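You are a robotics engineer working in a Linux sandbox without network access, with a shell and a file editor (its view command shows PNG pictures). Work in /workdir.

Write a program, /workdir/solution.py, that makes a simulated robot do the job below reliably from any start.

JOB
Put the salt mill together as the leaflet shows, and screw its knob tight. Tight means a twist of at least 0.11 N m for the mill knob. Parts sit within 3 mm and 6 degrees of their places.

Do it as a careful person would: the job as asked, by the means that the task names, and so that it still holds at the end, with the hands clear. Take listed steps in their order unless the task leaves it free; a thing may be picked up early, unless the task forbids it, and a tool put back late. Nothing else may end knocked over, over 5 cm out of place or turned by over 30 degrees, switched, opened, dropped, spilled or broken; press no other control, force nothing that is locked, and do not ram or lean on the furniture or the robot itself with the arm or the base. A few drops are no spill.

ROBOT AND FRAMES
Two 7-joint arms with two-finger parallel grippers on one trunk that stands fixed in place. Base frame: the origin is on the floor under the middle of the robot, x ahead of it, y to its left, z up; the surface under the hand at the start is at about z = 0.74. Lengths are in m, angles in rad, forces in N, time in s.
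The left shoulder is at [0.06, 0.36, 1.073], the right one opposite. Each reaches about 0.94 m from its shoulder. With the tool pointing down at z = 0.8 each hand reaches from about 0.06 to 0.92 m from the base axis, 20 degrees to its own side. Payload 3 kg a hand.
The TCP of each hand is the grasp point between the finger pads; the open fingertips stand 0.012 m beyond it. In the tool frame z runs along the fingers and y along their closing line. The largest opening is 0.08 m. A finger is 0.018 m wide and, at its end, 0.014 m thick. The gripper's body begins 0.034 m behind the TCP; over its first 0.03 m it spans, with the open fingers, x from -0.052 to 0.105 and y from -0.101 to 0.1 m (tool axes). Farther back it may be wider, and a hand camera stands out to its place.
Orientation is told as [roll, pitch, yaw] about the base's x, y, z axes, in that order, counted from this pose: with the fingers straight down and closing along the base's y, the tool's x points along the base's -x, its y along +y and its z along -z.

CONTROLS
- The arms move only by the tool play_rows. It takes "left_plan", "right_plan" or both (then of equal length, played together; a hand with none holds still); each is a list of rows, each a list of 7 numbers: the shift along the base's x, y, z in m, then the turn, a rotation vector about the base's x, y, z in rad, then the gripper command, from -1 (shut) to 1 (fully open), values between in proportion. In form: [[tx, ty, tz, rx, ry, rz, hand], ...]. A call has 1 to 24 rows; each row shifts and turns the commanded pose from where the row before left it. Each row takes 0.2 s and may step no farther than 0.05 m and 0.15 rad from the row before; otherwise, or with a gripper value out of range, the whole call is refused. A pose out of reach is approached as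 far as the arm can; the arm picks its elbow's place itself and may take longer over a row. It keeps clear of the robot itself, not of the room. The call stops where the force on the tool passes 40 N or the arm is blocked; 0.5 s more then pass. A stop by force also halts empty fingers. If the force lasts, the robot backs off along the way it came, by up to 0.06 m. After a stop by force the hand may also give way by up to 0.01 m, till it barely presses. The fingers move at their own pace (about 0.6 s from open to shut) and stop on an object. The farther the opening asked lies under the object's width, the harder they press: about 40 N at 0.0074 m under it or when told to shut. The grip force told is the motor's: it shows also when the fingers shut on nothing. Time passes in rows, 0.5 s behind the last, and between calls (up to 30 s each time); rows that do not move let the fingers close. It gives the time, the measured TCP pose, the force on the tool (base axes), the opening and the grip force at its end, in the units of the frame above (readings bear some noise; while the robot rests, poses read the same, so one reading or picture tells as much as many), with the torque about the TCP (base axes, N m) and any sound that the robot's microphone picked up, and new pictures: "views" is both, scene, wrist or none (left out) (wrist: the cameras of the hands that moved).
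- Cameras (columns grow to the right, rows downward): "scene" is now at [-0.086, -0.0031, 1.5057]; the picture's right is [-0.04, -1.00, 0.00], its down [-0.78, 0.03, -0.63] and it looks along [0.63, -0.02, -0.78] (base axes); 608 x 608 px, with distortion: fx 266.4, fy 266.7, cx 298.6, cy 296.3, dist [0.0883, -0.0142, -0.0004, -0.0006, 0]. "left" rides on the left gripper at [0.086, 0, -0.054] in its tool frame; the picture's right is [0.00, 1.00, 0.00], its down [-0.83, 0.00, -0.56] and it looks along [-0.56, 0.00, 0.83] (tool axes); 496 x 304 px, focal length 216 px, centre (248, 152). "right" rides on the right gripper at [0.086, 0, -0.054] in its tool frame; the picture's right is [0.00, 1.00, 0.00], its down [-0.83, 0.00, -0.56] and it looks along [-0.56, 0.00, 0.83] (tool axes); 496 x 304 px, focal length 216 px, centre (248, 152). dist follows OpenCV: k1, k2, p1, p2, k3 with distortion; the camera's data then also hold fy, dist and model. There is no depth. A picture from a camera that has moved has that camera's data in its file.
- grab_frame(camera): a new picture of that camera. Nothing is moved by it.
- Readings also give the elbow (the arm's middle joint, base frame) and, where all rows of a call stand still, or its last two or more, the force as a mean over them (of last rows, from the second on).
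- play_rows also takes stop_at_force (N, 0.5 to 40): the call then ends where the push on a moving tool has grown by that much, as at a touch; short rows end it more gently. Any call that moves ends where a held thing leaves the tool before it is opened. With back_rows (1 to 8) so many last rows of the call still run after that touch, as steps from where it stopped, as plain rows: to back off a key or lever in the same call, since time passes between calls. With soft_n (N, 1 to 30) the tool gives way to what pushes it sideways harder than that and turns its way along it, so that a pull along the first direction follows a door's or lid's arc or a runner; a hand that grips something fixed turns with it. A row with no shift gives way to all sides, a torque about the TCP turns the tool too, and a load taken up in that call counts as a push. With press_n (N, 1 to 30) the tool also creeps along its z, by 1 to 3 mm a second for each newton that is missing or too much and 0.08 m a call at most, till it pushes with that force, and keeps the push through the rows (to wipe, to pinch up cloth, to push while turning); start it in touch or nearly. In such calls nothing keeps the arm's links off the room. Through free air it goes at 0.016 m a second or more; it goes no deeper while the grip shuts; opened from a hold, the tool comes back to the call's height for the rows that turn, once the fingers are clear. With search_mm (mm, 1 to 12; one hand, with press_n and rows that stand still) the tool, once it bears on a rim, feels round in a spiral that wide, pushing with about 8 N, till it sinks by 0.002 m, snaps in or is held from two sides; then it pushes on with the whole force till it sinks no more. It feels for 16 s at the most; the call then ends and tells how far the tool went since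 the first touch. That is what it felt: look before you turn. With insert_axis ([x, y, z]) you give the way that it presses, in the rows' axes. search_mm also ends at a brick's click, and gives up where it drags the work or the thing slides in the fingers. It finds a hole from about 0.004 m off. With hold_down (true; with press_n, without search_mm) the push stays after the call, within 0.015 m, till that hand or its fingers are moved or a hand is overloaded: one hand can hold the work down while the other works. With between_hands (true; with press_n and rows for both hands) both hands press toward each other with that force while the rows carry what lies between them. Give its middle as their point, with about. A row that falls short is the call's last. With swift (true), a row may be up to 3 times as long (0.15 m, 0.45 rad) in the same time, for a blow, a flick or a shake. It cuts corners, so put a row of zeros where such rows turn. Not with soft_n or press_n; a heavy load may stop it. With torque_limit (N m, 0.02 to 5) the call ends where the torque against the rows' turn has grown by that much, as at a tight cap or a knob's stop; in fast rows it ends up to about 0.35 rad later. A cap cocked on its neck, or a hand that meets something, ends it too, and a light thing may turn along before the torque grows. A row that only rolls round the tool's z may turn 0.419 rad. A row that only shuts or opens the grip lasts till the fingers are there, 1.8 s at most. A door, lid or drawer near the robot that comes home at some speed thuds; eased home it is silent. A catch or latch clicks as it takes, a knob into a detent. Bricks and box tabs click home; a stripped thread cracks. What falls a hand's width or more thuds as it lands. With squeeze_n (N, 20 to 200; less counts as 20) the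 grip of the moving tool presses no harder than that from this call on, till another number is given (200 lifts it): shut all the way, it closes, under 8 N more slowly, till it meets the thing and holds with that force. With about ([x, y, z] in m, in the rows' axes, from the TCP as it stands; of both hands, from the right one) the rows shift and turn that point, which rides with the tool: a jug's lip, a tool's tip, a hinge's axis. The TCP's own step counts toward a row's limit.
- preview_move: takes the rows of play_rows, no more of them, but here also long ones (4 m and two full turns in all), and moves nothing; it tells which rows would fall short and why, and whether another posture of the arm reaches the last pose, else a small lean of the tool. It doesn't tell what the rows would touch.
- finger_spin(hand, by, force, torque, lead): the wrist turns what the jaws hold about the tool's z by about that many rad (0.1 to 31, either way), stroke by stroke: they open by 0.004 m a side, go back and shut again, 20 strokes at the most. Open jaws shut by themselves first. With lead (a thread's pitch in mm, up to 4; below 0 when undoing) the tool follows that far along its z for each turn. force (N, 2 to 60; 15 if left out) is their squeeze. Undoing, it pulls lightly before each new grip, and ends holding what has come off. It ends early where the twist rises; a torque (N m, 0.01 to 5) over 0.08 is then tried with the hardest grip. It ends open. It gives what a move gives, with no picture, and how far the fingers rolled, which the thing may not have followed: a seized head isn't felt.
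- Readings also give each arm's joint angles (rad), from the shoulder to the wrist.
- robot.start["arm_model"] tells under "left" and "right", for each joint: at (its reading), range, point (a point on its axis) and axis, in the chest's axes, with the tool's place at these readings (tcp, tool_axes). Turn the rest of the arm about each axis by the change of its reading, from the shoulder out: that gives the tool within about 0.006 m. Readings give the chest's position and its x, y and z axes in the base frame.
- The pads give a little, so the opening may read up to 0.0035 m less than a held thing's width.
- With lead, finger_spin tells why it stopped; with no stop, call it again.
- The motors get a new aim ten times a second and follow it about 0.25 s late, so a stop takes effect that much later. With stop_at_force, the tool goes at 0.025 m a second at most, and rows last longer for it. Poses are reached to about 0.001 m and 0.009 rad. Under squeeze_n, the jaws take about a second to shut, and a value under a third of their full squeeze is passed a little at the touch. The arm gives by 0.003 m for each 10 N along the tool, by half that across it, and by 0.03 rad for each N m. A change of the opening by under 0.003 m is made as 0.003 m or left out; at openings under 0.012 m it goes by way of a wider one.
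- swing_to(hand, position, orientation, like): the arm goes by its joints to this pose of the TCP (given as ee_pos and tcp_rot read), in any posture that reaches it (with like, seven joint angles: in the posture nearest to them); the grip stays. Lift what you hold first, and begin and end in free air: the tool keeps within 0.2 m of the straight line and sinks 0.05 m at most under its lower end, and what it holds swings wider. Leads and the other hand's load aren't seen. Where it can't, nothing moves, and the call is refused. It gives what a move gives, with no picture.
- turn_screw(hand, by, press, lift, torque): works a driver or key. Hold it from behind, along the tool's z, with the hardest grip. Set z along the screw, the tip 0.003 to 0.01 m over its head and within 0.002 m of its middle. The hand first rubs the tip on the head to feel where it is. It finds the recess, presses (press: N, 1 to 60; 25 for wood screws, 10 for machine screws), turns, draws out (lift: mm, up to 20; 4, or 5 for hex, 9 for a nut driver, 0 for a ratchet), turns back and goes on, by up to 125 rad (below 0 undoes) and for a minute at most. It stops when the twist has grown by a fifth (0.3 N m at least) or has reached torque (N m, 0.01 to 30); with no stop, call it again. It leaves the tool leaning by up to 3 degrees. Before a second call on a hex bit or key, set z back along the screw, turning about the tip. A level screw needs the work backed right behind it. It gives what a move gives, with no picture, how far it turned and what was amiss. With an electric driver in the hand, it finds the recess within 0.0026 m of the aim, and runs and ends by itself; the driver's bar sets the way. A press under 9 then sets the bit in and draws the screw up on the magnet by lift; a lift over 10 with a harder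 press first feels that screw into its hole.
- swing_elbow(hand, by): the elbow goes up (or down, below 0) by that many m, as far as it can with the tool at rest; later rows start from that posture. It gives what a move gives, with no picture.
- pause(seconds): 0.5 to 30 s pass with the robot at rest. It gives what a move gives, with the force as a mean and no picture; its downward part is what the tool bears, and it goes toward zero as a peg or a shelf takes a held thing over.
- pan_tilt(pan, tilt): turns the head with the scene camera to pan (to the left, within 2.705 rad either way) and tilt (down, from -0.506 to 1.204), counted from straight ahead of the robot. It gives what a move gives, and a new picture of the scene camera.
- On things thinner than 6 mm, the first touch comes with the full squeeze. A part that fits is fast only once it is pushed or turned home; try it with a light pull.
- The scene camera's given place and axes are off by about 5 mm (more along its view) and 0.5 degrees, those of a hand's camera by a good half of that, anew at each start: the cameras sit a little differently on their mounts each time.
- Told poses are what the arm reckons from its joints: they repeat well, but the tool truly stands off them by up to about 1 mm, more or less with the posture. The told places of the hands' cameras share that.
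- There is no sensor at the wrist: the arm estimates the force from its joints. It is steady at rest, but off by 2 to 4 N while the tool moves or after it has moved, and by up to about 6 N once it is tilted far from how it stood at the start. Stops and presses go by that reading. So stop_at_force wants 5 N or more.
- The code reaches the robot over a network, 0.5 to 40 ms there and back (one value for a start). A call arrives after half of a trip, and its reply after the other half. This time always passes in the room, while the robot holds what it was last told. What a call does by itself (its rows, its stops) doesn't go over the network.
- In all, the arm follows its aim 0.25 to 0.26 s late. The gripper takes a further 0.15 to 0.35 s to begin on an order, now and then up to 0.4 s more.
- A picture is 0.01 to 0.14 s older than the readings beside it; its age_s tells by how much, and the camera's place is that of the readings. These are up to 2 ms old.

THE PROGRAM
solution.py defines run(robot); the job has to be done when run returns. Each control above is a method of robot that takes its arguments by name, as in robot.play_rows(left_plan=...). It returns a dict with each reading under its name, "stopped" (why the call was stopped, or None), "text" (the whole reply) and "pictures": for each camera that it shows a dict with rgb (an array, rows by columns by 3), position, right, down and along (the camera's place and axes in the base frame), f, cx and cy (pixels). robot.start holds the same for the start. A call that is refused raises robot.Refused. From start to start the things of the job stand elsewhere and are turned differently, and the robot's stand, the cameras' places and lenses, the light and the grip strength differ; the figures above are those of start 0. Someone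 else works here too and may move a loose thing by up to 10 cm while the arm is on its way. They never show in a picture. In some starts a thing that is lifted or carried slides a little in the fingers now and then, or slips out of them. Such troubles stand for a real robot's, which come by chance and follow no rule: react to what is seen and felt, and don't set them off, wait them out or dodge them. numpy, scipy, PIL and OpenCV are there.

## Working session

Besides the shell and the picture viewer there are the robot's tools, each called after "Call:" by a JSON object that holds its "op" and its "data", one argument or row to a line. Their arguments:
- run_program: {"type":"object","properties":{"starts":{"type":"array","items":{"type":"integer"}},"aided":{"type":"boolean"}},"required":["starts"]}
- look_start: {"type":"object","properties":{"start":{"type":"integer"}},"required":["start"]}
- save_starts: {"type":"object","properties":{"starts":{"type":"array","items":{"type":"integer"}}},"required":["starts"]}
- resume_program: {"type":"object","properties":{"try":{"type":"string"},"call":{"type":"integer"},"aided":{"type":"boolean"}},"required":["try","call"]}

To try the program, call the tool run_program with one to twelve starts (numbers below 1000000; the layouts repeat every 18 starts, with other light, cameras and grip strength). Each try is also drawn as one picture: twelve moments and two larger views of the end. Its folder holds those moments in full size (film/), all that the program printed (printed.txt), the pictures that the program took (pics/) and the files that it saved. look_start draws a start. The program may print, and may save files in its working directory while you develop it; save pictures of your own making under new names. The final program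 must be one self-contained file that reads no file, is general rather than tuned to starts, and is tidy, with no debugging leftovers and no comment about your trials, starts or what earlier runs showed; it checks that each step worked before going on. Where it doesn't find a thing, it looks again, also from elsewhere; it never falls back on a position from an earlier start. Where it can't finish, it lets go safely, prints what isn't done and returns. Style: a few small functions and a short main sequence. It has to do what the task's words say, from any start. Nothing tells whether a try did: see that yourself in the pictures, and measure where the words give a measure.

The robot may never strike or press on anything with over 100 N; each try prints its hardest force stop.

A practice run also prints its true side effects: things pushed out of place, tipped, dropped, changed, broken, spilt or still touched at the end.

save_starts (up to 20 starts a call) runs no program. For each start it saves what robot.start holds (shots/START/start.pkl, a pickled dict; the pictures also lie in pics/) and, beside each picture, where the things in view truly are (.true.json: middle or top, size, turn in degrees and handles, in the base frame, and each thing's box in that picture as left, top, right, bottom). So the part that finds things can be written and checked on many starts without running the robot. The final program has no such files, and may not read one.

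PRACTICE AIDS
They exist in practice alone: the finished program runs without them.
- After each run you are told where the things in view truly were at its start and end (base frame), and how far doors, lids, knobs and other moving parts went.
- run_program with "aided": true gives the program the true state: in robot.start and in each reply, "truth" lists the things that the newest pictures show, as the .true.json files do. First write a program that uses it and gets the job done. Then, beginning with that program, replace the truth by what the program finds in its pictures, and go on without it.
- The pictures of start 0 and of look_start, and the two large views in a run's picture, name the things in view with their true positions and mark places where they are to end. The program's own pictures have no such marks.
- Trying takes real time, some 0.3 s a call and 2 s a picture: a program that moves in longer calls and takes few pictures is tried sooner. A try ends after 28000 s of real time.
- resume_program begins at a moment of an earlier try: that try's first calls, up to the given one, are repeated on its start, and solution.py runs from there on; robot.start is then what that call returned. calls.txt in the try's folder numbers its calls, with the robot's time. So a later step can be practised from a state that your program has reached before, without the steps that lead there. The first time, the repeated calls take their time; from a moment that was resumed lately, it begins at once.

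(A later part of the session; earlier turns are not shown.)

```bash
cd /workdir && cat src/c_plan.py src/z_dev.py body_tip.py body_drop.py
```

```text
# ---------------------------------------------------------------- clearance and planning

# The hand as balls (x, y, z, radius in mm, tool frame): body, side block, camera and wrist.
HAND = 1e-3 * np.array(
    [(0, y, z, 24) for y in range(-80, 81, 20) for z in (-58, -80, -95)]
    + [(-42, y, z, 14) for y in (-8, 8) for z in (-56, -75)]
    + [(35, 0, -92, 7), (50, 0, -86, 7), (65, 0, -81, 7), (91, 0, -68, 19)]
    + [(0, 0, z, 47) for z in (-140, -175, -215, -255)] + [(-25, y, -140, 32) for y in (-60, 60)])
FINGER = 1e-3 * np.array([(0, 7, 2, 11), (0, 14, -15, 12), (0, 18, -30, 13)])
CARD_WIDTH, CARD_DEPTH, CARD_HEIGHT = 0.42, 0.19, 0.265

Way = namedtuple("Way", "gap margin")
Stance = namedtuple("Stance", "arm pose")


def any_side(arm, xy):
    """The headings that a hand can take at a place."""
    return arm.facing(xy) + np.radians(np.arange(-150, 151, 15))


def own_side(arm, xy):
    """Headings at which the forearm leaves room for the other hand over it."""
    return arm.facing(xy) + arm.sign * np.radians([105, 120])


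def only(*headings):
    return lambda arm, xy: [arm.facing(xy) + wrap(heading - arm.facing(xy)) for heading in headings]


def balls(arm, pose, q, opening):
    """The fingers, the hand and the forearm as balls in the base frame."""
    finger = FINGER + [0, opening / 2, 0, 0]
    hand = np.vstack([finger, finger * [1, -1, 1, 1], HAND])
    _, _, joints, axes = arm.chain.forward(q)
    forearm = np.linspace(joints[3], joints[4], 7)
    bulge = forearm[3:] - 0.08 * arm.sign * axes[5]        # it reaches round the inner side of the wrist
    centres = np.vstack([hand[:, :3] @ tool_axes(pose).T + pose.p, forearm, bulge])
    return centres, np.r_[hand[:, 3], np.full(11, 0.065)]


def whole_arm(arm, pose, q):
    """The arm from its stand to its fingers as balls."""
    centres, radii = balls(arm, pose, q, 0.08)
    upper = np.linspace(arm.shoulder, arm.chain.forward(q)[2][3], 5)
    column = np.linspace(arm.shoulder, at(arm.shoulder, TABLE), 5)
    return np.vstack([centres, upper, column]), np.r_[radii, np.full(10, 0.13)]


class Bench:
    """The arms, and where things stand: the loose parts, the foot with what is on it, the leaflet."""

    def __init__(self, robot):
        self.arms = [Arm(robot, "left"), Arm(robot, "right")]
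        self.resting = {arm: whole_arm(arm, arm.home, posture(arm, arm.home)) for arm in self.arms}
        self.places, self.built = {}, []
        self.current = None    # the part that has been taken up and is not yet seen to sit
        self.unsure = set()    # parts that may have toppled
        self.card = None       # middle of the leaflet's lower edge, and the heading it leans in
        self.front = None      # x of the table's front edge
        self.latest, self.failed = None, []    # the stance in use, and those that led to trouble

    def other(self, arm):
        return self.arms[arm is self.arms[0]]

    def mount(self, name):
        """Note that a part is on the shaft."""
        self.places.pop(name, None)
        self.built.append(name)

    def profiles(self):
        """The profile of each thing that stands on the table; the foot's takes in what is built on it."""
        profiles = {name: LOOKS[name].profile for name in PARTS if name not in self.built}
        profiles["foot"] = profiles["foot"] + [(radius, z + 1e3 * PARTS[name].seat) for name in self.built
                                               for radius, z in LOOKS[name].profile if radius > 20]
        return profiles

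    def posts(self, skip):
        """Upright cylinders (x, y, radius, top) that stand in for the parts."""
        posts = []
        for name, xy in self.places.items():
            if name not in skip:
                stack = [(PARTS[name].radius, PARTS[name].height)]
                if name == "foot":
                    stack += [(PARTS[n].radius, PARTS[n].seat + PARTS[n].height) for n in self.built]
                    stack.append((0.003, TIP - TABLE))
                posts += [(*xy, radius, TABLE + top) for radius, top in stack]
        return np.array(posts).reshape(-1, 4)

    def bodies(self):
        """The parts and the leaflet as convex bodies, each given by points."""
        bodies = [at((x, y), TABLE) + lathe([(1e3 * radius, 0), (1e3 * radius, 1e3 * (top - TABLE))])
                  for x, y, radius, top in self.posts(())]
        corners = [(back, side * CARD_WIDTH / 2, z) for side in (1, -1)
                   for back, z in ((0, 0), (CARD_DEPTH, 0), (CARD_DEPTH, CARD_HEIGHT))]
        return bodies + [at(self.card, TABLE) + Rotation.from_euler("z", self.card[2]).apply(corners)]

    def gaps(self, points, skip=()):
        """How far each point is from the nearest part or from the leaflet."""
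        posts = self.posts(skip)
        out = np.linalg.norm(points[:, None, :2] - posts[:, :2], axis=2) - posts[:, 2]
        over = points[:, None, 2] - posts[:, 3]
        gaps = np.hypot(np.maximum(out, 0), np.maximum(over, 0)).min(axis=1, initial=1.0)
        if self.card is None:
            return gaps
        rel = points - at(self.card, TABLE)
        back, side = rel @ flat(self.card[2]), rel @ flat(self.card[2] + math.pi / 2)
        front = (rel[:, 2] * CARD_DEPTH - back * CARD_HEIGHT) / math.hypot(CARD_DEPTH, CARD_HEIGHT)
        outside = np.maximum([front, np.abs(side) - CARD_WIDTH / 2, rel[:, 2] - CARD_HEIGHT], 0)
        return np.minimum(gaps, np.maximum(np.hypot(*outside[:2]), outside[2]) - 0.008)

    def follow(self, arm, poses, q, opening, skip, other=None):
        """The least clearance and joint margin on the way through some poses; below 0 where it fails.
        The other arm is taken to be at its home unless its balls are given."""
        gap = margin = 1.0
        others, sizes = other or self.resting[self.other(arm)]
        for pose in along(poses, 0.03, 0.25):
            q = None if q is None else arm.chain.inverse(pose, q)
            if q is None:
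                return Way(-1.0, -1.0)
            centres, radii = balls(arm, pose, q, opening)
            apart = np.minimum(self.gaps(centres, skip), (cdist(centres, others) - sizes).min(axis=1))
            gap = min(gap, (apart - radii).min(), centres[-11:, 2].min() - TABLE - 0.08)
            margin = min(margin, arm.chain.margin(q))
        return Way(gap, margin)

    def stance(self, arms, xy, lean, way, opening, skip, headings=any_side):
        """The best arm and heading to work at a place, or None.
        The way is a list of (ahead, z, turn); the stance holds its first pose."""
        found = []
        for arm in arms:
            for heading in headings(arm, xy):
                poses = [shifted(Pose(at(xy, z), heading + turn, lean), ahead) for ahead, z, turn in way]
                check = self.follow(arm, poses, posture(arm, poses[0]), opening, skip)
                if check.gap > 0.004 and check.margin > 0.2:
                    failures = sum(old.arm is arm and math.dist(old.pose.p, poses[0].p) < 0.08
                                   and abs(old.pose.heading - heading) < 0.4 for old in self.failed)
                    merit = min(check.gap, 0.03) / 0.03 + min(check.margin, 0.7) / 0.7 - failures
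                    found.append((merit - 0.1 * abs(heading - arm.heading), Stance(arm, poses[0])))
        return max(found, key=lambda pair: pair[0])[1] if found else None

    def take(self, stances):
        """Take the first stance that exists."""
        self.latest = next(filter(None, stances), None)
        if self.latest is None:
            raise Trouble("no hand has room to work")
        return self.latest

    def room(self, places, name):
        """For each place on the table, how far it is from the things other than a part."""
        return self.gaps(np.c_[places, np.full(len(places), TABLE)], [name])

    def workroom(self, places, name):
        """The room to work on a part: none near the table's edge, nor for the foot where an arm reaches badly."""
        room = self.room(places, name) * (places[:, 0] > self.front + 0.1)
        if name == "foot":
            return room * (cdist(places, [arm.shoulder[:2] for arm in self.arms]).max(axis=1) < 0.68)
        return np.minimum(room, np.linalg.norm(places - self.places["foot"], axis=1) - 0.08)

    def free_places(self, arm):
        """Roomy places in front of the robot for what an arm carries, the best first."""
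        places = grid((0.36, 0.66, 0.02), (-0.33, 0.33, 0.03))
        best = (0.47, 0) if arm.load == "foot" else (0.54, 0.18 * arm.sign)
        merits = np.minimum(self.workroom(places, arm.load), 0.13) - 0.2 * np.linalg.norm(places - best, axis=1)
        return places[np.argsort(-merits)[:30:2]]


def posture(arm, pose):
    """The joint angles that the arm takes when it goes to a pose from its usual posture, or None."""
    if np.linalg.norm(pose.p - arm.shoulder) > 0.98:
        return None
    near = arm.drawn_in(pose)
    q = arm.chain.zero
    for step in along([Pose(near.p, arm.facing(pose.p), 0.0), near, pose], 0.15, 0.6):
        q = None if q is None else arm.chain.inverse(step, q)
    return q


def travel(bench, arm, goal):
    """Take the hand up, across and down to a pose over the parts, by a way that is clear."""
    arm.rise()
    here, other = arm.pose, bench.other(arm)
    if arm.is_at(goal, 0.005):
        return
    follow = partial(bench.follow, arm, q=arm.joints, opening=arm.width, skip=["foot", arm.load],
                     other=whole_arm(other, other.pose, other.joints))
    least, ways = min(0.0, follow([here]).gap - 0.002), []
    for height in (CLEAR, 1.09):
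        up, over = (level(pose, max(height, pose.p[2])) for pose in (here, goal))
        arc = [arm.drawn_in(pose) for pose in along([up, over], 0.15, 1.0)]
        for via in ([], arc, [pose._replace(lean=0.3) for pose in arc]):
            way = [up, *via, over, goal]
            check = follow([here, *way])
            ways.append((min((check.gap - least) / 0.04, check.margin / 0.2, 1.0), way))
    merit, way = max(ways, key=lambda pair: pair[0])
    if merit <= 0:
        raise Trouble(f"the {arm.side} hand has no clear way")
    if not arm.move(*way):
        raise Trouble(f"the {arm.side} hand is stopped on its way")


def go_home(bench, arm):
    """Take a hand out of the way; by its joints if it has no straight way or the arm has wound itself up."""
    usual = posture(arm, arm.home)
    try:
        travel(bench, arm, arm.home)
    except Trouble:
        arm.move(level(arm.pose, 1.15))
    if not arm.is_at(arm.home, 0.01) or np.abs(arm.joints - usual).max() > 1.0:
        arm.swing(arm.home, usual)


def call_up(bench, arm, goal):
    """Send the other arm home, then this one to a pose."""
    go_home(bench, bench.other(arm))
    travel(bench, arm, goal)


# ---- development only
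import pickle, builtins, time, traceback
NAMES={'mill foot':'foot','grinding cone':'cone','grinding ring':'ring','mill spring':'spring','mill housing':'housing','clear barrel':'barrel','barrel plate':'plate','mill head':'head','mill knob':'knob','salt mill leaflet':'card'}
TRUTH={}; LOG=[]; STACK=[]; CLOCK=[0]
def note(*a,loud=False):
    t=f'{CLOCK[0]:.0f}s '+' '.join(map(str,a)).replace('np.float64',''); open('notes.txt','a').write(t+'\n')
    if loud: builtins.print(t[:230])
class Spy:
    def __init__(s,r): s.r=r; s.start=r.start; s.Refused=r.Refused; s.arm={}
    def __getattr__(s,k):
        def call(**kw):
            o=getattr(s.r,k)(**kw); CLOCK[0]=o.get('clock',CLOCK[0]); seen=[]
            for x in o.get('truth') or []:
                if x['name'] in NAMES: TRUTH[NAMES[x['name']]]=x; seen.append(NAMES[x['name']])
            ex=[l for l in o['text'].split('\n') if 'out of reach' in l or not l.startswith(('left','right','chest','head p','clock','stops so'))]
            if k=='grab_frame':
                a=s.arm[kw['camera']]
                LOG.append(dict(tag=STACK[-1][0] if STACK else '',name=a.load or next((x[1] for x in STACK[::-1] if x[1]),''),side=a.side,pic=o['pictures'][a.side],truth=dict(TRUTH),seen=seen,tcp=a.pose.p,axes=a.axes,width=a.width,heading=a.pose.heading,lean=a.pose.lean,clock=CLOCK[0],mounts=a.mounts))
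            elif k=='swing_to': note('SWING',kw['hand'],np.round(kw['position'],2),ex,loud=bool(ex))
            elif ex: note('   ',k,[e[:190] for e in ex],loud=any(w in ' '.join(ex) for w in ('thud','left the','crack','blocked','short','limit')) and k!='finger_spin')
            return o
        return call
def _fmt(v):
    if isinstance(v,Pose): return f'({v.p.round(4)} h{math.degrees(v.heading):.0f} l{math.degrees(v.lean):.0f})'
    if isinstance(v,Arm): return f'{v.side} {_fmt(v.pose)} w{v.width:.4f}'
    if isinstance(v,np.ndarray): return str(v.round(4)).replace('\n','')
    if isinstance(v,dict): return '{'+', '.join(f'{k}:{_fmt(x)}' for k,x in v.items())+'}'
    if isinstance(v,tuple): return '('+', '.join(map(_fmt,v))+')'
    if isinstance(v,(float,np.floating)): return f'{v:.4f}'
    return str(v)
def _wrap(name):
    f=globals()[name]
    def g(*a,**k):
        n=k.get('name') or next((x for x in a if isinstance(x,str)),''); arm=next((x for x in a if isinstance(x,Arm)),None)
        push=not name.startswith(('find','refine','choose','fits_up'))
        if push: STACK.append((name,n))
        try:
            r=f(*a,**k); t=TRUTH.get(n or (arm and arm.load) or 'foot')
            if name!='choose' or STACK[-1][0]=='survey': note(' '*len(STACK),f'[{len(LOG)-1}]',name,n,'->',_fmt(r),_fmt(arm) if arm else '',f"| {t['centre'][:2]} z{t['foot_top_z'][0]} t{t['tilt']} y{t['yaw']}" if t else '')
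            if name=='centre_cone' and 'cone' in TRUTH: note('cone off square',(TRUTH['cone']['yaw']-TRUTH['foot']['yaw']+45)%90-45,'z',TRUTH['cone']['foot_top_z'][0],loud=True)
            if name=='find_held' and np.linalg.norm(r[0]+PARTS[n].grasp*UP)>0.002: note(f'[{len(LOG)-1}] SLID?',n,_fmt(r),loud=True)
            if name=='examine': note(f'[{len(LOG)-1}] examine',n,r.round(2),'truth',(t['centre'],t['tilt'],t['yaw']) if n in LOG[-1]['seen'] else None,loud=True)
            if name=='fits_upside_down': note('misses',n,np.round(a[0][0].dbg,4),loud=True)
            if name=='feel_knob': note('feel',round(r,4),loud=min(abs(r),abs(r-.006))>.0015)
            if name=='sight' and r>0.012: note('MOVED',n,round(r,3),loud=True)
            return r
        except Exception as e:
            if not getattr(e,'told',0): e.told=1; note(f'[{len(LOG)-1}] TROUBLE in',[s for s in STACK],repr(e),loud=True)
            raise
        finally:
            if push: STACK.pop()
    globals()[name]=g
for _n in 'survey sight approach pick put_aside come_to_mill aim thread put_on check_seat centre_cone steady carry set_upright examine find_lie locate_knob find_knob screw_knob feel_knob look_aslant is_upside_down fits_upside_down withdraw choose find_tip find_held find_seat find_card find_front'.split(): _wrap(_n)
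_run=run; _Bench=Bench
def Bench(robot):
    b=_Bench(robot); robot.arm.update({a.side:a for a in b.arms}); return b
def run(robot):
    try: _run(Spy(robot))
    except Exception: builtins.print(traceback.format_exc())
    finally: pickle.dump([dict(l,pic=dict(l['pic'],rgb=cv2.imencode('.png',l['pic']['rgb'])[1])) for l in LOG],open('log.pkl','wb')); builtins.print('end',len(LOG),'pictures',{n:(t['foot_top_z'][0],t['tilt']) for n,t in TRUTH.items() if n in('cone','spring') or (t['tilt']>3 and n!='card')})
_fetch=fetch; TODO=['cone','plate','head','knob']
def fetch(bench,name):
    if name in TODO:
        TODO.remove(name); top=examine(bench,name,UP)
        top=carry(bench,name,top,grips_to_flip(name,bench.places[name]))
        if name=='cone':
            top=examine(bench,name,top)
            if abs(top[2])<1: carry(bench,name,-top,grips_to_raise(name,bench.places[name],-top))
        note('--- tipped',name,loud=True)
        set_upright(bench,name)
    return _fetch(bench,name)
import random
_fetch=fetch; DROP={}
def fetch(bench,name):
    if not DROP:
        rnd=random.Random(int(1e4*bench.places['knob'][0])); names=rnd.sample(list(PARTS)[1:],NDROP)
        DROP.update({n:rnd.choice([0,-.5,-.5]) for n in names}); DROP['x']=0; note('DROPS',DROP,loud=True)
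    arm=_fetch(bench,name)
    if name in DROP:
        lean=DROP.pop(name); here=arm.pose
        for l in (lean,0,.3):
            if min(bench.follow(arm,[here,here._replace(lean=l)],arm.joints,.08,[name]))>.01: arm.move(here._replace(lean=l)); break
        arm.jaws(arm.width+.012); arm.load=None; arm.wait(2)
        raise Trouble('injected drop')
    return arm
NDROP=4
```

```bash
cd /workdir && cat src/d1_view.py src/d2_find.py
```

```text
# ---------------------------------------------------------------- pictures

ROUND = np.array([flat(angle)[:2] for angle in np.linspace(0, 2 * math.pi, 48, endpoint=False)])


def grid(*spans):
    """All combinations of some ranges, each given as (first, last, step)."""
    axes = np.meshgrid(*(np.arange(first, last + step / 2, step) for first, last, step in spans))
    return np.column_stack([axis.ravel() for axis in axes])


def sample(image, pixels):
    """The image's values at some pixels (an array of three dimensions); NaN outside it."""
    pieces = np.array_split(pixels.astype(np.float32), len(pixels) // 30000 + 1)
    return np.concatenate([cv2.remap(image, piece, None, cv2.INTER_LINEAR, borderValue=(math.nan,) * 3)
                           for piece in pieces])


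def lathe(profile, axis=UP):
    """Points on a round body, from the (radius, height) of its circles in mm and the way its top points."""
    across = np.linalg.svd(axis[None])[2][1:]
    return 1e-3 * np.vstack([radius * ROUND @ across + z * axis for radius, z in profile])


class View:
    """A picture of a hand's camera, with its colours measured against the green table."""

    def __init__(self, picture):
        self.axes = np.array([picture[key] for key in ("right", "down", "along")])
        self.position = np.array(picture["position"])
        self.f, self.centre = picture["f"], np.array([picture["cx"], picture["cy"]]) - 0.5
        self.rgb = cv2.GaussianBlur(picture["rgb"].astype(np.float32), (0, 0), 0.7)
        red, green, blue = cv2.split(np.log(self.rgb + 10))
        colour = cv2.merge([red - green, blue - green, green])
        greenness = green - np.maximum(red, blue)
        table = np.median(colour[greenness > np.percentile(greenness, 80)], axis=0)
        for tolerance in (0.12, 0.08):
            bare = (np.linalg.norm((colour - table)[..., :2], axis=2) < tolerance).astype(np.float32)
            weight = cv2.blur(bare, (61, 61))[..., None]
            table = (cv2.blur(colour * bare[..., None], (61, 61)) + 0.02 * table) / (weight + 0.02)
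        self.colour = colour - table       # redder, bluer and brighter than the table nearby
        self.solid = np.clip(np.linalg.norm(self.colour[..., :2], axis=2) / 0.1 - 0.5, 0, 1).astype(np.float32)

    def project(self, points):
        seen = (points - self.position) @ self.axes.T
        return self.centre + self.f * seen[..., :2] / np.maximum(seen[..., 2:], 0.01)

    def at(self, image, points):
        return sample(image, self.project(points))

    def likeness(self, colour):
        """For each pixel, from 0 to 1, how well it lies in the ranges of a colour."""
        low, high = np.float32(colour).T
        off = np.maximum(low - self.colour, self.colour - high) / np.float32([0.06, 0.06, 0.25])
        return np.clip(1 - off, 0, 1).prod(axis=2)

    def uncovered(self, bodies):
        """For each pixel, 0 where one of some convex bodies shows, and else 1."""
        mask = np.ones_like(self.solid)
        for body in bodies:
            cv2.fillConvexPoly(mask, cv2.convexHull(self.project(body).astype(np.int32)), 0)
        return cv2.erode(mask, np.ones((5, 5)))

    def hull(self, body):
        """The points of a body that lie farthest out in the picture, for each way in ROUND."""
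        return body[np.argmax(ROUND @ self.project(body).T, axis=1)]

    def outline(self, look, base):
        """Points on an upright body's outline and on the rim of its bore, and the way out of it in the picture."""
        points = self.hull(base + lathe(look.profile))
        if look.bore is None:
            return points, ROUND
        return np.vstack([points, self.hull(base + lathe([look.bore]))]), np.vstack([ROUND, -ROUND])

    def silhouette(self, body, place):
        """Evenly spaced points on the outline of a convex body at a place, and the way out of it in the picture."""
        corners = np.c_[self.hull(body + place), ROUND][[*range(len(ROUND)), 0]]
        length = np.cumsum(np.r_[0, np.linalg.norm(np.diff(self.project(corners[:, :3]), axis=0), axis=1) + 1e-3])
        even = interp1d(length, corners, axis=0)(np.linspace(0, length[-1], len(ROUND), endpoint=False))
        return even[:, :3], even[:, 3:]

    def search(self, inside, trace, start, shifts):
        """Shift a model from start so that its outline, trace(place), lies best on the borders of the map `inside`.
        Returns the place and how well it does, up to 1."""
        points, normals = trace(start)
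        pixels = self.project(points + shifts[:, None])
        contrast = sample(inside, pixels - 1.5 * normals) - sample(inside, pixels + 2 * normals)
        scores = np.nan_to_num(np.clip(contrast / 0.7, -1, 1)).mean(axis=1)
        return start + shifts[scores.argmax()], scores.max()

    def edges(self, inside, pixels, normals, reach):
        """Seek along each normal where the map `inside` falls off: the pixels, and how sure each is."""
        steps = np.arange(-reach - 3, reach + 3.1, 0.25)
        lines = pixels[:, None] + steps[:, None] * normals[:, None]
        rgb, inside = sample(self.rgb, lines), sample(inside, lines)
        border = np.clip(np.nan_to_num(inside[:, 2:-22] - inside[:, 22:-2]), 0, 1)
        score = border * np.nan_to_num(np.linalg.norm(rgb[:, 9:-15] - rgb[:, 15:-9], axis=2))
        rows, best = np.arange(len(lines)), score.argmax(axis=1)
        return lines[rows, best + 12], border[rows, best]

    def fit(self, inside, trace, start, free, reach):
        """Move a model from start along the free axes till its outline, trace(place), lies on the picture's.
        Returns the place and the share of the outline that was found."""
        amounts = np.zeros(len(free))
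        for reach in (reach, reach / 2 + 1, 2.5, 2):
            points, normals = trace(start + amounts @ free)
            found, sure = self.edges(inside, self.project(points), normals, reach)
            misses = lambda more: ((self.project(points + 1e-3 * more @ free) - found) * normals).sum(axis=1)
            more = least_squares(lambda more: np.r_[sure * misses(more), 0.02 * more], 0 * amounts,
                                 loss="cauchy", f_scale=reach / 4).x
            amounts += 1e-3 * more
        self.dbg = (self.project(points + 1e-3 * more @ free), found, sure, misses(more))
        return start + amounts @ free, np.mean(sure * (np.abs(misses(more)) < 1.2))


# Where the black pad of a wide open finger meets its light shank: the ends of two edges (mm, tool frame).
PAD_EDGES = [((11, 48, -4.2), (11, 48, 6.8)), ((7, 48, -5.7), (-5, 48, -5.7))]


def mount_error(view, tcp, axes):
    """How far the camera sits off its told place, from where it sees the open fingers; and how sure."""
    points, outward = [], []
    for ends, side in itertools.product(PAD_EDGES, (1, -1)):
        points += list(1e-3 * np.linspace(*ends, 12) * [1, side, 1] @ axes.T + tcp)
        du, dv = np.diff(view.project(np.array(points[-2:])), axis=0)[0]
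        outward += [np.array([dv, -du]) / math.hypot(du, dv) * np.sign(dv) * side] * 12
    dark, trace = -2 * view.colour[..., 2], lambda shift: (np.array(points) + shift, np.array(outward))
    shift, _ = view.search(dark, trace, np.zeros(3), grid(*[(-0.011, 0.011, 0.001)] * 3))
    shift, share = view.fit(dark, trace, shift, np.eye(3), 4)
    return -view.axes @ shift, share


# ---------------------------------------------------------------- finding things

# Ranges of redder, bluer and brighter than the table.
GREY = (0.08, 0.22), (0.14, 0.32)
BROWN = (0.22, 0.90), (-0.35, 0.17), (-1.5, 0.1)

# The circles (radius, height in mm) that make a part's outline, the rim of its bore, and its colour.
# Chrome flanks mirror the table and are left out.
Look = namedtuple("Look", "profile bore colour", defaults=(None, None))
LOOKS = {
    "foot": Look([(36.3, 11)]),
    "cone": Look([(13, 0.8), (12.9, 8.5), (9.2, 18.6)], (3.4, 18.2), (*GREY, (-0.5, 0.5))),
    "ring": Look([(19.8, 0.3), (20, 19.6)], (14.9, 17), (*GREY, (-0.2, 1.2))),
    "spring": Look([(6.1, 0), (6.3, 18.2)], None, ((0.08, 0.6), (-1.5, -0.1), (-1.2, 0.6))),
    "housing": Look([(28.5, 0.1), (28.5, 49.8)], (3.8, 40.3), BROWN),
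    "barrel": Look([(23.3, 0.5), (23.8, 59.6)], (20.6, 3), ((0.07, 0.3), (0.0, 0.14), (-0.2, 0.3))),
    "plate": Look([(21, 1), (26.3, 7), (26.6, 13.4)], (3.8, 14.6), (*GREY, (-1.6, -0.25))),
    "head": Look([(25, 1.5), (28, 12), (26.3, 17.3), (23.6, 22.2)], (3.7, 24.3), BROWN),
    "knob": Look([(12.9, 12.8), (10.4, 16.6)], None, (*GREY, (-0.5, 1.5))),
}
PLAIN = "ring", "spring", "barrel"         # these are the same either way up
Sighting = namedtuple("Sighting", "name xy score")
CLEARLY = 0.8                              # the score of a part that is plainly seen to stand
TAPER = Look([(2.6, -11), (2.1, 0)])       # the shiny end of the shaft
WHOLE_KNOB = [(7, 0), (12.4, 4), (12.4, 12.5), (3, 14)]
KNURL = Look([(13, 4), (13, 12.8)])        # the knob's flank, which shows against the head


def around(xy, reach, step):
    return grid(*((middle - reach, middle + reach, step) for middle in xy))


def circles(places, z, radius, count):
    """A level circle of points round each place."""
    ways = ROUND[::len(ROUND) // count]
    return np.dstack([places[:, None] + radius * ways, np.full((len(places), count), z)])


def outline_scores(view, like, profile, places):
    """For each place on the table, the share of a body's outline that has its colour within and table without."""
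    radii, heights = 1e-3 * np.array(profile, float).T
    bases, ways = circles(places, TABLE, 0, 1), circles(np.zeros((1, 2)), 0, 1, 24)[0]
    reach = ((bases[:, 0] - view.position) @ ways.T)[..., None] + radii
    widest = np.argmax(reach / np.maximum(view.position[2] - TABLE - heights, 0.01), axis=2)[..., None]
    rim = bases + radii[widest] * ways + heights[widest] * UP
    within = view.at(like, rim - np.clip(0.2 * radii.max(), 0.0025, 0.004) * ways)
    return np.nan_to_num(within * (1 - view.at(view.solid, rim + 0.004 * ways))).mean(axis=1)


def top_scores(view, like, name, places):
    """Tell look-alikes apart by their tops: the housing is open, the cone has a dark bore and the knob none."""
    top, light = TABLE + PARTS[name].height, view.colour[..., 2]
    if name in ("housing", "head"):
        closed = view.at(like, circles(places, top, 0.012, 12)).mean(axis=1)
        return np.clip(2 * closed - 0.5 if name == "head" else 1.8 - 1.5 * closed, 0, 1)
    if name in ("cone", "knob"):
        rim = np.percentile(view.at(light, circles(places, top, 0.007, 12)), 25, axis=1)
        bore = rim - view.at(light, circles(places, top, 0.0025 * (name == "knob"), 6)).min(axis=1)
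        return np.clip(0.5 + 5 * bore if name == "cone" else 1 - 4 * bore, 0, 1)
    return 1.0


def rate(view, name, profile, places):
    """Those of the places where a part may stand, and from 0 to 1 how well it shows there."""
    like = view.solid if name == "foot" else view.likeness(LOOKS[name].colour)
    radius, z = 1e-3 * np.array(profile[-1])
    near = view.at(cv2.dilate(like, np.ones((5, 5))), circles(places, TABLE + z, 0.85 * radius, 4))
    places = places[np.nansum(near, axis=1) > 2.5]
    if not len(places):
        return places, np.zeros(0)
    return places, np.nan_to_num(outline_scores(view, like, profile, places) * top_scores(view, like, name, places))


def upright_sightings(views, profiles, places):
    """All sightings of some parts standing on one of their places."""
    return [Sighting(name, xy, score) for view, name in itertools.product(views, profiles)
            for xy, score in zip(*rate(view, name, profiles[name], places[name])) if score > 0.5]


def stray_sightings(views, name, places, known):
    """Sightings of a part that may lie anyhow: a patch of its colour with bare table round it,
    in most of the views in which no known body hides the place."""
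    part, scores = PARTS[name], []
    inner, outer = 0.7 * min(part.radius, part.height / 2), math.hypot(part.radius, part.height / 2) + 0.005
    middles = circles(places, TABLE + min(part.radius, part.height), 0, 1)
    for view in views:
        ways = ROUND[::3] @ view.axes[:2]
        within = view.at(view.likeness(LOOKS[name].colour), middles + inner * ways).mean(axis=1)
        bare = np.nan_to_num(1 - view.at(view.solid, middles + outer * ways)).mean(axis=1)
        scores.append(np.where(view.at(view.uncovered(known), middles)[:, 0] > 0.5, within * bare, math.nan))
    seen = np.isfinite(scores).sum(axis=0) >= 2
    rated = zip(places[seen], np.nanmedian(np.array(scores)[:, seen], axis=0))
    return [Sighting(name, xy, CLEARLY * score) for xy, score in rated if score > 0.43]


def take_spots(sightings):
    """The first sighting of each part that isn't on a spot which another part has taken."""
    found = {}
    for new in sightings:
        if new.name not in found and all(math.dist(new.xy, old.xy) + 0.006 > PARTS[new.name].radius + PARTS[name].radius
                                         for name, old in found.items()):
            found[new.name] = new
    return found


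def choose(sightings, believed):
    """The sighting of each part that fits best with those of the others, and with where they were believed."""
    def merit(found):
        return sum(score + 0.2 * (name in believed and math.dist(xy, believed[name]) < 0.01)
                   for name, xy, score in found.values())

    ranked = sorted(sightings, key=lambda seen: -seen.score)
    orders = [sorted(ranked, key=lambda seen: seen.name != first) for first in (None, *PARTS)]
    return max(map(take_spots, orders), key=merit)


def refine(view, profile, xy):
    """The exact place of a body that stands on the table near xy, or None."""
    base, share = view.fit(view.solid, partial(view.outline, Look(profile)), at(xy, TABLE), np.eye(3)[:2], 5)
    return base[:2] if share > 0.4 else None


def find_tip(view, xy):
    """The exact place of the shaft's tip near xy, or None."""
    steel, trace = view.likeness((*GREY, (-3, 3))) + view.colour[..., 2], partial(view.outline, TAPER)
    tip, _ = view.search(steel, trace, at(xy, TIP), grid((-0.004, 0.004, 0.0005), (-0.004, 0.004, 0.0005), (0, 0, 1)))
    tip, share = view.fit(steel, trace, tip, np.eye(3)[:2], 2)
    return tip[:2] if share > 0.3 else None


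def find_knob(view, near):
    """A point on the line of sight to the middle of the knob's underside, or None."""
    steel, trace = view.colour @ np.float32([-1.5, 0, 0.4]), partial(view.outline, KNURL)
    base, _ = view.search(steel, trace, near, grid((-0.01, 0.01, 0.0007), (-0.01, 0.01, 0.0007), (0, 0, 1)))
    base, share = view.fit(steel, trace, base, np.eye(3)[:2], 3)
    return base if share > 0.2 else None


def crossing(lines):
    """The point nearest to some lines, each through two points, and by how much they miss it."""
    across = [np.eye(3) - np.outer(b - a, b - a) / ((b - a) @ (b - a)) for a, b in lines]
    point = np.linalg.solve(sum(across), sum(m @ a for m, (a, _) in zip(across, lines)))
    return point, max(np.linalg.norm(m @ (point - a)) for m, (a, _) in zip(across, lines))


def find_held(view, name, pose):
    """From the TCP to the middle of the held part's underside, and the share of its outline that was found."""
    usual, trace = pose.p - PARTS[name].grasp * UP, partial(view.outline, LOOKS[name])
    shifts = grid((-0.016, 0.016, 0.0007), (-0.022, 0.012, 0.001)) @ [flat(pose.heading), UP]
    base, _ = view.search(view.solid, trace, usual, shifts)
    base, share = view.fit(view.solid, trace, base, np.eye(3), 3)
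    level_base, level_share = view.fit(view.solid, trace, usual, np.eye(3)[:2], 4)
    slid = 0.003 < np.linalg.norm(base - usual) < 0.03 and share > level_share + 0.1
    if not slid and np.linalg.norm(level_base - usual) < 0.0015:
        base, share = level_base, level_share
    return base - pose.p, share * (np.linalg.norm(base - usual) < 0.03)


def find_seat(view, name, xy):
    """How far a part on the shaft is over its seat, or None."""
    look = LOOKS[name] if name == "ring" else LOOKS[name]._replace(bore=None)
    inside = view.likeness(look.colour) if name not in ("housing", "barrel") else view.solid
    seat, trace = at(xy, TABLE + PARTS[name].seat), partial(view.outline, look)
    base, _ = view.search(inside, trace, seat, grid((0, 0, 1), (0, 0, 1), (-0.004, 0.05, 0.001)))
    base, share = view.fit(inside, trace, base, UP[None], 3)
    return base[2] - seat[2] if share > 0.15 else None


def find_lie(view, name, xy, places, expected):
    """Which of some places near xy a part rests on, and the way its top points, going by its silhouette.
    Where that is the same both ways round, the way expected decides."""
    profile = WHOLE_KNOB if name == "knob" else LOOKS[name].profile
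    axes = [flat(angle) for angle in np.radians(range(0, 360, 5))]
    if name == "cone":         # it can lie on its taper too
        axes += [0.92 * axis - 0.392 * UP for axis in axes]
    shifts, results = np.c_[places - xy, np.zeros(len(places))], []
    for axis in [UP, -UP, *axes]:
        body = lathe(profile, axis) - PARTS[name].height / 2 * axis
        middle = at(xy, TABLE - body[:, 2].min())
        results.append((*view.search(view.solid, partial(view.silhouette, body), middle, shifts), axis))
    middle, score, axis = max(results, key=lambda result: result[1] + 0.025 * result[2] @ expected)
    view.dbg = results
    if score < 0.3:
        raise Trouble(f"the {name} isn't where it was")
    return middle[:2], axis


def shows_underside(view, name, xy):
    """Whether the housing shows the deep wall of its bore, or the knob its hole, when seen from above."""
    def on_top(image, radius):
        return view.at(image, circles(xy[None], TABLE + PARTS[name].height, radius, 24))

    if name == "housing":
        return on_top(view.likeness(BROWN), 0.0175).mean() > 0.3
    return np.median(on_top(view.colour[..., 2], 0.005)) - on_top(view.colour[..., 2], 0.001).mean() > 0.45


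def fits_upside_down(views, name, xy):
    """Whether two views agree better on the place of a tapered part if it is taken to stand on its top."""
    profile, misses = LOOKS[name].profile, []
    for shape in (profile, [(radius, 1e3 * PARTS[name].height - z) for radius, z in profile]):
        places = [refine(view, shape, xy) for view in views]
        misses.append(math.inf if any(place is None for place in places) else math.dist(*places))
    views[0].dbg = misses
    if min(misses) > 0.002:
        raise Trouble(f"it isn't made out which way up the {name} is")
    return misses[1] < misses[0]


def find_card(views):
    """The middle of the leaflet's lower edge and the heading that it leans in, or None."""
    across = np.linspace(-0.5, 0.5, 13)[1:-1] * CARD_WIDTH
    edge = [(0, side, 0, -1, 0) for side in across]
    edge += [(rise * CARD_DEPTH, out * CARD_WIDTH / 2, rise * CARD_HEIGHT, 0, out) for rise in (0.03, 0.1, 0.17) for out in (1, -1)]
    back, side, z, out_back, out_side = np.array(edge).T

    def solid(view, cards, margin):
        x, y, cos, sin = (column[:, None] for column in (*cards.T[:2], np.cos(cards[:, 2]), np.sin(cards[:, 2])))
        b, s = back + margin * out_back, side + margin * out_side
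        return view.at(view.solid, np.dstack([x + b * cos - s * sin, y + b * sin + s * cos, 0 * b + 0 * x + TABLE + z]))

    cards = grid((0.6, 1.05, 0.015), (-0.45, 0.45, 0.02), (-0.42, 0.42, 0.07))
    for margin in (0.02, 0.008, 0.004):
        steps = [solid(view, cards, -margin) * (1 - solid(view, cards, margin)) for view in views]
        scores = np.nan_to_num(steps).mean(axis=(0, 2))
        card = cards[scores.argmax()]
        cards = card + margin * grid((-1, 1, 0.2), (-1, 1, 0.2), (-4, 4, 0.8))
    return card if scores.max() > 0.25 else None


def find_front(views):
    """The x from which on the table is seen bare in front of the robot."""
    xs = np.arange(0.15, 0.6, 0.005)
    points = np.array([[(x, y, TABLE) for y in np.linspace(-0.2, 0.2, 21)] for x in xs])
    bare = np.nanmean(np.hstack([1 - view.at(view.solid, points) for view in views]), axis=1)
    return xs[np.argmax(bare > 0.6)]
```

```bash
cd /workdir && ls runs | tail -20; for d in runs/039_*; do echo "== $d"; ls $d; wc -l $d/printed.txt; done; cat runs/039_*117/printed.txt | cut -c1-200 | head -90
```

```text
031_start14
031_start17
032_start100
032_start101
032_start102
033_start3
033_start9
034_start2
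034_start9
035_start110
035_start111
035_start112
036_start110
037_start113
037_start114
037_start115
038_start113
039_start116
039_start117
039_start118
== runs/039_start116
calls.txt
film
film.png
log.pkl
notes.txt
pics
printed.txt
solution.py
52 runs/039_start116/printed.txt
== runs/039_start117
calls.txt
film
film.png
log.pkl
notes.txt
pics
printed.txt
solution.py
51 runs/039_start117/printed.txt
== runs/039_start118
calls.txt
film
film.png
log.pkl
notes.txt
pics
printed.txt
solution.py
43 runs/039_start118/printed.txt
82s misses cone [0.001  0.0028]
82s [7] examine cone [0. 0. 1.] truth ([0.67, 0.201, 0.749], 0, -147.0)
122s [8] examine cone [ 0.59 -0.7  -0.39] truth ([0.542, 0.183, 0.752], 109, -154.0)
160s --- tipped cone
184s misses cone [0.0121 0.0002]
184s [10] examine cone [-0. -0. -1.] truth ([0.434, -0.21, 0.749], 180, -128.0)
226s [11] examine cone [ 0.39  0.83 -0.39] truth ([0.542, 0.19, 0.752], 109, -53.0)
270s misses cone [0.0006 0.0046]
270s [13] examine cone [0. 0. 1.] truth ([0.543, 0.182, 0.749], 0, 41.0)
293s [15] TROUBLE in [('put_on', 'cone'), ('come_to_mill', '')] Trouble('the left hand has no clear way')
358s misses cone [0.0018 0.008 ]
358s [21] examine cone [0. 0. 1.] truth ([0.54, 0.18, 0.749], 0, -170.0)
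422s cone off square 0.0 z 0.754
534s [43] TROUBLE in [('put_on', 'housing'), ('pick', 'housing'), ('approach', 'housing')] Trouble("the housing can't be got at")
575s [48] examine housing [0. 0. 1.] truth ([0.656, -0.425, 0.765], 0, -132.0)
673s misses plate [0.0003 0.0048]
673s [62] examine plate [0. 0. 1.] truth ([0.712, -0.312, 0.747], 0, 131.0)
709s --- tipped plate
728s misses plate [0.0037 0.0006]
728s [65] examine plate [-0. -0. -1.] truth ([0.563, -0.198, 0.747], 180, 106.0)
798s misses plate [0.0016 0.0083]
798s [68] examine plate [0. 0. 1.] truth ([0.529, -0.184, 0.747], 0, 10.0)
850s misses head [0.0006 0.0032]
850s [76] examine head [0. 0. 1.] truth ([0.657, -0.057, 0.753], 0, 119.0)
893s --- tipped head
911s misses head [0.004  0.0006]
911s [79] examine head [-0. -0. -1.] truth ([0.556, 0.173, 0.753], 180, 9.0)
983s misses head [0.0041 0.0011]
983s [82] examine head [-0. -0. -1.] truth ([0.502, -0.19, 0.753], 180, -63.0)
1024s [83] TROUBLE in [('put_on', 'head'), ('set_upright', 'head'), ('examine', 'head')] Trouble("the head isn't where it was")
1074s misses head [0.0043 0.0008]
1074s [89] examine head [-0. -0. -1.] truth None
1144s misses head [0.0043 0.0012]
1144s [92] examine head [-0. -0. -1.] truth ([0.517, -0.189, 0.753], 180, -57.0)
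1195s [93] TROUBLE in [('put_on', 'head'), ('set_upright', 'head'), ('examine', 'head')] Trouble("the head isn't where it was")
1250s misses head [0.0046 0.0011]
1250s [99] examine head [-0. -0. -1.] truth ([0.605, 0.188, 0.753], 180, -121.0)
1322s misses head [0.0045 0.0013]
1322s [102] examine head [-0. -0. -1.] truth ([0.577, 0.211, 0.753], 180, -149.0)
1374s [103] TROUBLE in [('put_on', 'head'), ('set_upright', 'head'), ('examine', 'head')] Trouble("the head isn't where it was")
1426s misses head [0.0043 0.0009]
1426s [109] examine head [-0. -0. -1.] truth ([0.625, 0.169, 0.753], 180, 109.0)
1464s [110] TROUBLE in [('put_on', 'head'), ('set_upright', 'head'), ('examine', 'head')] Trouble("the head isn't where it was")
1518s misses head [0.0046 0.0013]
1518s [116] examine head [-0. -0. -1.] truth ([0.606, 0.171, 0.753], 180, 18.0)
1560s [117] TROUBLE in [('put_on', 'head'), ('set_upright', 'head'), ('examine', 'head')] Trouble("the head isn't where it was")
1613s misses head [0.0045 0.0009]
1613s [123] examine head [-0. -0. -1.] truth ([0.602, 0.167, 0.753], 180, -24.0)
1658s [124] TROUBLE in [('put_on', 'head'), ('set_upright', 'head'), ('examine', 'head')] Trouble("the head isn't where it was")
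Stopped, as the head isn't where it was. Not done: fit the head; fit the knob.
end 125 pictures {'cone': (0.754, 0), 'spring': (0.773, 0), 'head': (0.736, 169)}
```

```bash
cd /workdir && cut -c1-200 runs/039_start116/printed.txt | tail -32; grep -n "knob" runs/039_start116/notes.txt | tail -50 | cut -c1-230
```

```text
828s --- tipped head
846s misses head [0.0048 0.0009]
846s [67] examine head [-0. -0. -1.] truth ([0.579, 0.223, 0.753], 180, 23.0)
895s [69] examine head [-0.87  0.5   0.  ] truth ([0.546, 0.214, 0.767], 90, 59.0)
943s misses head [0.0004 0.0029]
943s [71] examine head [0. 0. 1.] truth ([0.541, -0.181, 0.753], 0, -3.0)
993s [78] examine knob [0. 0. 1.] truth ([0.573, -0.327, 0.749], 0, -16.0)
1029s --- tipped knob
1034s [79] examine knob [0.87 0.5  0.  ] truth ([0.535, -0.186, 0.752], 90, -55.0)
1080s [80] examine knob [0. 0. 1.] truth ([0.56, 0.211, 0.749], 0, 6.0)
1109s [85] SLID? knob ([-0.0003 -0.0001 -0.0136], 0.5996)
1117s [86] SLID? knob ([-0.0001  0.0006 -0.013 ], 0.5733)
1120s [87] SLID? knob ([-0.0003  0.0004 -0.0138], 0.5983)
1128s [88] SLID? knob ([-0.0002  0.0005 -0.0131], 0.5545)
1130s [89] SLID? knob ([-0.0003  0.0002 -0.0134], 0.5446)
1138s [90] SLID? knob ([-0.      0.0005 -0.013 ], 0.5951)
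1140s [91] SLID? knob ([-0.0004  0.0005 -0.0133], 0.6151)
1146s [91] TROUBLE in [('put_on', 'knob'), ('thread', '')] Trouble("the knob doesn't go on the shaft")
1152s [91] TROUBLE in [('withdraw', '')] Refused('it found no way there; nothing moved')
1152s [91] TROUBLE in [('withdraw', '')] Refused('it found no way there; nothing moved')
1152s [91] TROUBLE in [('withdraw', '')] Refused('it found no way there; nothing moved')
1152s [91] TROUBLE in [('withdraw', '')] Refused('it found no way there; nothing moved')
1152s [91] TROUBLE in [('withdraw', '')] Refused('it found no way there; nothing moved')
Stopped, as it found no way there; nothing moved. Not done: fit the knob.
1152s [91] TROUBLE in [('withdraw', '')] Refused('it found no way there; nothing moved')
1152s [91] TROUBLE in [('withdraw', '')] Refused('it found no way there; nothing moved')
1152s [91] TROUBLE in [('withdraw', '')] Refused('it found no way there; nothing moved')
1152s [91] TROUBLE in [('withdraw', '')] Refused('it found no way there; nothing moved')
1152s [91] TROUBLE in [('withdraw', '')] Refused('it found no way there; nothing moved')
1152s [91] TROUBLE in [('withdraw', '')] Refused('it found no way there; nothing moved')
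The hands aren't clear, as it found no way there; nothing moved.
end 92 pictures {'cone': (0.754, 0), 'spring': (0.773, 0), 'knob': (1.077, 45)}
3:28s   [3] choose  -> {ring:(ring, [ 0.69   -0.1025], 0.9989), barrel:(barrel, [0.5875 0.0725], 0.9961), spring:(spring, [0.6675 0.19  ], 0.9876), knob:(knob, [ 0.5725 -0.3275], 0.9863), head:(head, [ 0.5225 -0.0375], 0.9528), fo
4:28s   [3] choose  -> {ring:(ring, [ 0.69   -0.1025], 0.9989), barrel:(barrel, [0.5875 0.0725], 0.9961), spring:(spring, [0.6675 0.19  ], 0.9876), knob:(knob, [ 0.5725 -0.3275], 0.9863), head:(head, [ 0.5225 -0.0375], 0.9528), fo
33:222s   [13] choose  -> {ring:(ring, [ 0.69   -0.1025], 0.9970), spring:(spring, [0.6675 0.19  ], 0.9967), cone:(cone, [0.5325 0.245 ], 0.9919), barrel:(barrel, [0.59  0.075], 0.9919), knob:(knob, [ 0.5725 -0.3275], 0.9551), hea
34:222s   [13] choose  -> {ring:(ring, [ 0.69   -0.1025], 0.9970), spring:(spring, [0.6675 0.19  ], 0.9967), cone:(cone, [0.5325 0.245 ], 0.9919), barrel:(barrel, [0.59  0.075], 0.9919), knob:(knob, [ 0.5725 -0.3275], 0.9551), hea
231:993s    [78] find_lie knob -> ([ 0.5741 -0.3259], [0. 0. 1.])  | [0.573, -0.327] z0.74 t0 y-16.0
232:993s     [78] is_upside_down knob -> False right ([ 0.5728 -0.3269  0.8009] h154 l45) w0.0800 | [0.573, -0.327] z0.74 t0 y-16.0
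233:993s    [78] examine knob -> [0. 0. 1.]  | [0.573, -0.327] z0.74 t0 y-16.0
234:993s [78] examine knob [0. 0. 1.] truth ([0.573, -0.327, 0.749], 0, -16.0)
236:1029s    [78] carry knob -> [0.8036 0.5688 0.1753]  | [0.535, -0.186] z0.735 t90 y-55.0
237:1029s --- tipped knob
238:1034s     [79] find_lie knob -> ([ 0.5364 -0.1862], [0.866 0.5   0.   ])  | [0.535, -0.186] z0.735 t90 y-55.0
239:1034s     [79] examine knob -> [0.866 0.5   0.   ]  | [0.535, -0.186] z0.735 t90 y-55.0
240:1034s [79] examine knob [0.87 0.5  0.  ] truth ([0.535, -0.186, 0.752], 90, -55.0)
242:1074s     [79] carry knob -> [-0.0862  0.1549  0.9842]  | [0.56, 0.211] z0.74 t0 y6.0
243:1080s     [80] find_lie knob -> ([0.5603 0.2129], [0. 0. 1.])  | [0.56, 0.211] z0.74 t0 y6.0
244:1080s      [80] is_upside_down knob -> False left ([0.5599 0.2101 0.8011] h118 l45) w0.0796 | [0.56, 0.211] z0.74 t0 y6.0
245:1080s     [80] examine knob -> [0. 0. 1.]  | [0.56, 0.211] z0.74 t0 y6.0
246:1080s [80] examine knob [0. 0. 1.] truth ([0.56, 0.211, 0.749], 0, 6.0)
247:1080s    [80] set_upright knob -> None  | [0.56, 0.211] z0.74 t0 y6.0
248:1088s      [81] sight knob -> 0.0023 left ([0.5609 0.2124 0.9846] h119 l45) w0.0521 | [0.56, 0.211] z0.74 t0 y6.0
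249:1090s      [82] sight knob -> 0.0012 left ([0.5591 0.2114 0.8019] h119 l45) w0.0521 | [0.56, 0.211] z0.74 t0 y6.0
250:1093s     [82] approach knob -> (left ([0.5611 0.2112 0.8022] h119 l45) w0.0521, ([0.5602 0.2116 0.757 ] h119 l45))  | [0.56, 0.211] z0.74 t0 y6.0
251:1101s    [82] pick knob -> left ([0.5597 0.2116 0.9853] h119 l45) w0.0238  | [0.56, 0.211] z0.968 t1 y6.0
255:1107s     [84] find_held knob -> ([-0.0001 -0.0006 -0.017 ], 0.4499)  | [0.372, -0.012] z0.921 t1 y11.0
257:1109s     [85] find_held knob -> ([-0.0003 -0.0001 -0.0136], 0.5996)  | [0.473, 0.053] z0.92 t1 y11.0
258:1109s [85] SLID? knob ([-0.0003 -0.0001 -0.0136], 0.5996)
262:1117s     [86] find_held knob -> ([-0.0001  0.0006 -0.013 ], 0.5733)  | [0.372, -0.013] z0.921 t0 y11.0
263:1117s [86] SLID? knob ([-0.0001  0.0006 -0.013 ], 0.5733)
265:1120s     [87] find_held knob -> ([-0.0003  0.0004 -0.0138], 0.5983)  | [0.473, 0.054] z0.921 t0 y10.0
266:1120s [87] SLID? knob ([-0.0003  0.0004 -0.0138], 0.5983)
270:1128s     [88] find_held knob -> ([-0.0002  0.0005 -0.0131], 0.5545)  | [0.373, -0.012] z0.92 t1 y10.0
271:1128s [88] SLID? knob ([-0.0002  0.0005 -0.0131], 0.5545)
273:1130s     [89] find_held knob -> ([-0.0003  0.0002 -0.0134], 0.5446)  | [0.473, 0.053] z0.921 t0 y11.0
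274:1130s [89] SLID? knob ([-0.0003  0.0002 -0.0134], 0.5446)
278:1138s     [90] find_held knob -> ([-0.      0.0005 -0.013 ], 0.5951)  | [0.372, -0.012] z0.92 t0 y11.0
279:1138s [90] SLID? knob ([-0.      0.0005 -0.013 ], 0.5951)
281:1140s     [91] find_held knob -> ([-0.0004  0.0005 -0.0133], 0.6151)  | [0.473, 0.053] z0.921 t0 y11.0
282:1140s [91] SLID? knob ([-0.0004  0.0005 -0.0133], 0.6151)
285:1146s [91] TROUBLE in [('put_on', 'knob'), ('thread', '')] Trouble("the knob doesn't go on the shaft")
```

```bash
cd /workdir && awk -F's ' '$1>=270 && $1<=300 || $1>=470 && $1<=540' runs/039_start117/notes.txt | cut -c1-230
```

```text
270s       [13] look_aslant  -> <<run_path>.View object at 0x7fb59a822b30> left ([0.54   0.18   0.8006] h70 l45) w0.0800 | [0.381, 0.0] z0.74 t0 y38.0
270s      [13] fits_upside_down cone -> False  | [0.543, 0.182] z0.74 t0 y41.0
270s misses cone [0.0006 0.0046]
270s      [13] is_upside_down cone -> False left ([0.54   0.18   0.8006] h70 l45) w0.0800 | [0.543, 0.182] z0.74 t0 y41.0
270s     [13] examine cone -> [0. 0. 1.]  | [0.543, 0.182] z0.74 t0 y41.0
270s [13] examine cone [0. 0. 1.] truth ([0.543, 0.182, 0.749], 0, 41.0)
270s    [13] set_upright cone -> None  | [0.543, 0.182] z0.74 t0 y41.0
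276s      [14] sight cone -> 0.0009 left ([0.5433 0.1813 0.9848] h70 l45) w0.0520 | [0.543, 0.182] z0.74 t0 y41.0
279s      [15] sight cone -> 0.0007 left ([0.5437 0.1815 0.8021] h70 l45) w0.0520 | [0.543, 0.182] z0.74 t0 y41.0
283s     [15] approach cone -> (left ([0.5436 0.1826 0.802 ] h70 l45) w0.0520, ([0.5431 0.1815 0.757 ] h70 l45))  | [0.543, 0.182] z0.74 t0 y41.0
293s    [15] pick cone -> left ([0.5436 0.1823 0.9853] h70 l45) w0.0250  | [0.543, 0.182] z0.968 t0 y40.0
293s [15] TROUBLE in [('put_on', 'cone'), ('come_to_mill', '')] Trouble('the left hand has no clear way')
479s      [34] sight spring -> 0.0023 right ([ 0.6192 -0.1353  0.9855] h112 l45) w0.0386 | [0.62, -0.138] z0.74 t0 y-168.0
482s      [35] sight spring -> 0.0012 right ([ 0.6184 -0.1382  0.8016] h112 l45) w0.0386 | [0.62, -0.138] z0.74 t0 y-168.0
485s     [35] approach spring -> (right ([ 0.6204 -0.1382  0.8018] h112 l45) w0.0386, ([ 0.6199 -0.1382  0.757 ] h112 l45))  | [0.62, -0.138] z0.74 t0 y-168.0
493s    [35] pick spring -> right ([ 0.6192 -0.1377  0.9847] h112 l45) w0.0125  | [0.619, -0.138] z0.968 t0 y-168.0
497s     [36] sight foot -> 0.0026 right ([ 0.4701 -0.0804  0.9845] h139 l45) w0.0125 | [0.379, 0.002] z0.74 t0 y41.0
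497s    [36] come_to_mill  -> (right ([ 0.4701 -0.0804  0.9845] h139 l45) w0.0125, ([0.3777 0.0016 0.985 ] h139 l45))  | [0.379, 0.002] z0.74 t0 y41.0
500s     [37] find_tip  -> [0.3791 0.0025]  | [0.379, 0.002] z0.74 t0 y41.0
500s     [37] find_held spring -> ([ 0.0002  0.0004 -0.017 ], 0.6836)  | [0.373, -0.073] z0.921 t0 y-141.0
502s     [38] find_tip  -> [0.3795 0.0017]  | [0.379, 0.002] z0.74 t0 y41.0
502s     [38] find_held spring -> ([ 0.0003  0.0006 -0.017 ], 0.7084)  | [0.451, 0.017] z0.921 t0 y-141.0
502s     [38] aim  -> ([0.379  0.0016 0.92  ] h139 l45) right ([0.4509 0.0172 0.9384] h139 l45) w0.0125 | [0.451, 0.017] z0.921 t0 y-141.0
510s    [38] thread  -> None right ([0.3795 0.0015 0.8139] h139 l45) w0.0125 | [0.38, 0.001] z0.797 t0 y-141.0
513s   [38] put_on spring -> None  | [0.381, 0.002] z0.773 t0 y-153.0
516s   [39] find_seat spring -> -0.0017  | [0.381, 0.002] z0.773 t0 y-153.0
516s   [39] check_seat spring -> None  | [0.381, 0.002] z0.773 t0 y-153.0
526s      [40] sight housing -> 0.0009 right ([ 0.655  -0.425   0.9852] h144 l45) w0.0798 | [0.656, -0.425] z0.74 t0 y-132.0
529s      [41] sight housing -> 0.0002 right ([ 0.6551 -0.4242  0.9853] h144 l44) w0.0798 | [0.656, -0.425] z0.74 t0 y-132.0
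532s      [42] sight housing -> 0.0003 right ([ 0.6561 -0.4243  0.9855] h144 l45) w0.0798 | [0.656, -0.425] z0.74 t0 y-132.0
534s      [43] sight housing -> 0.0001 right ([ 0.6562 -0.4243  0.9842] h144 l45) w0.0798 | [0.656, -0.425] z0.74 t0 y-132.0
534s [43] TROUBLE in [('put_on', 'housing'), ('pick', 'housing'), ('approach', 'housing')] Trouble("the housing can't be got at")
```

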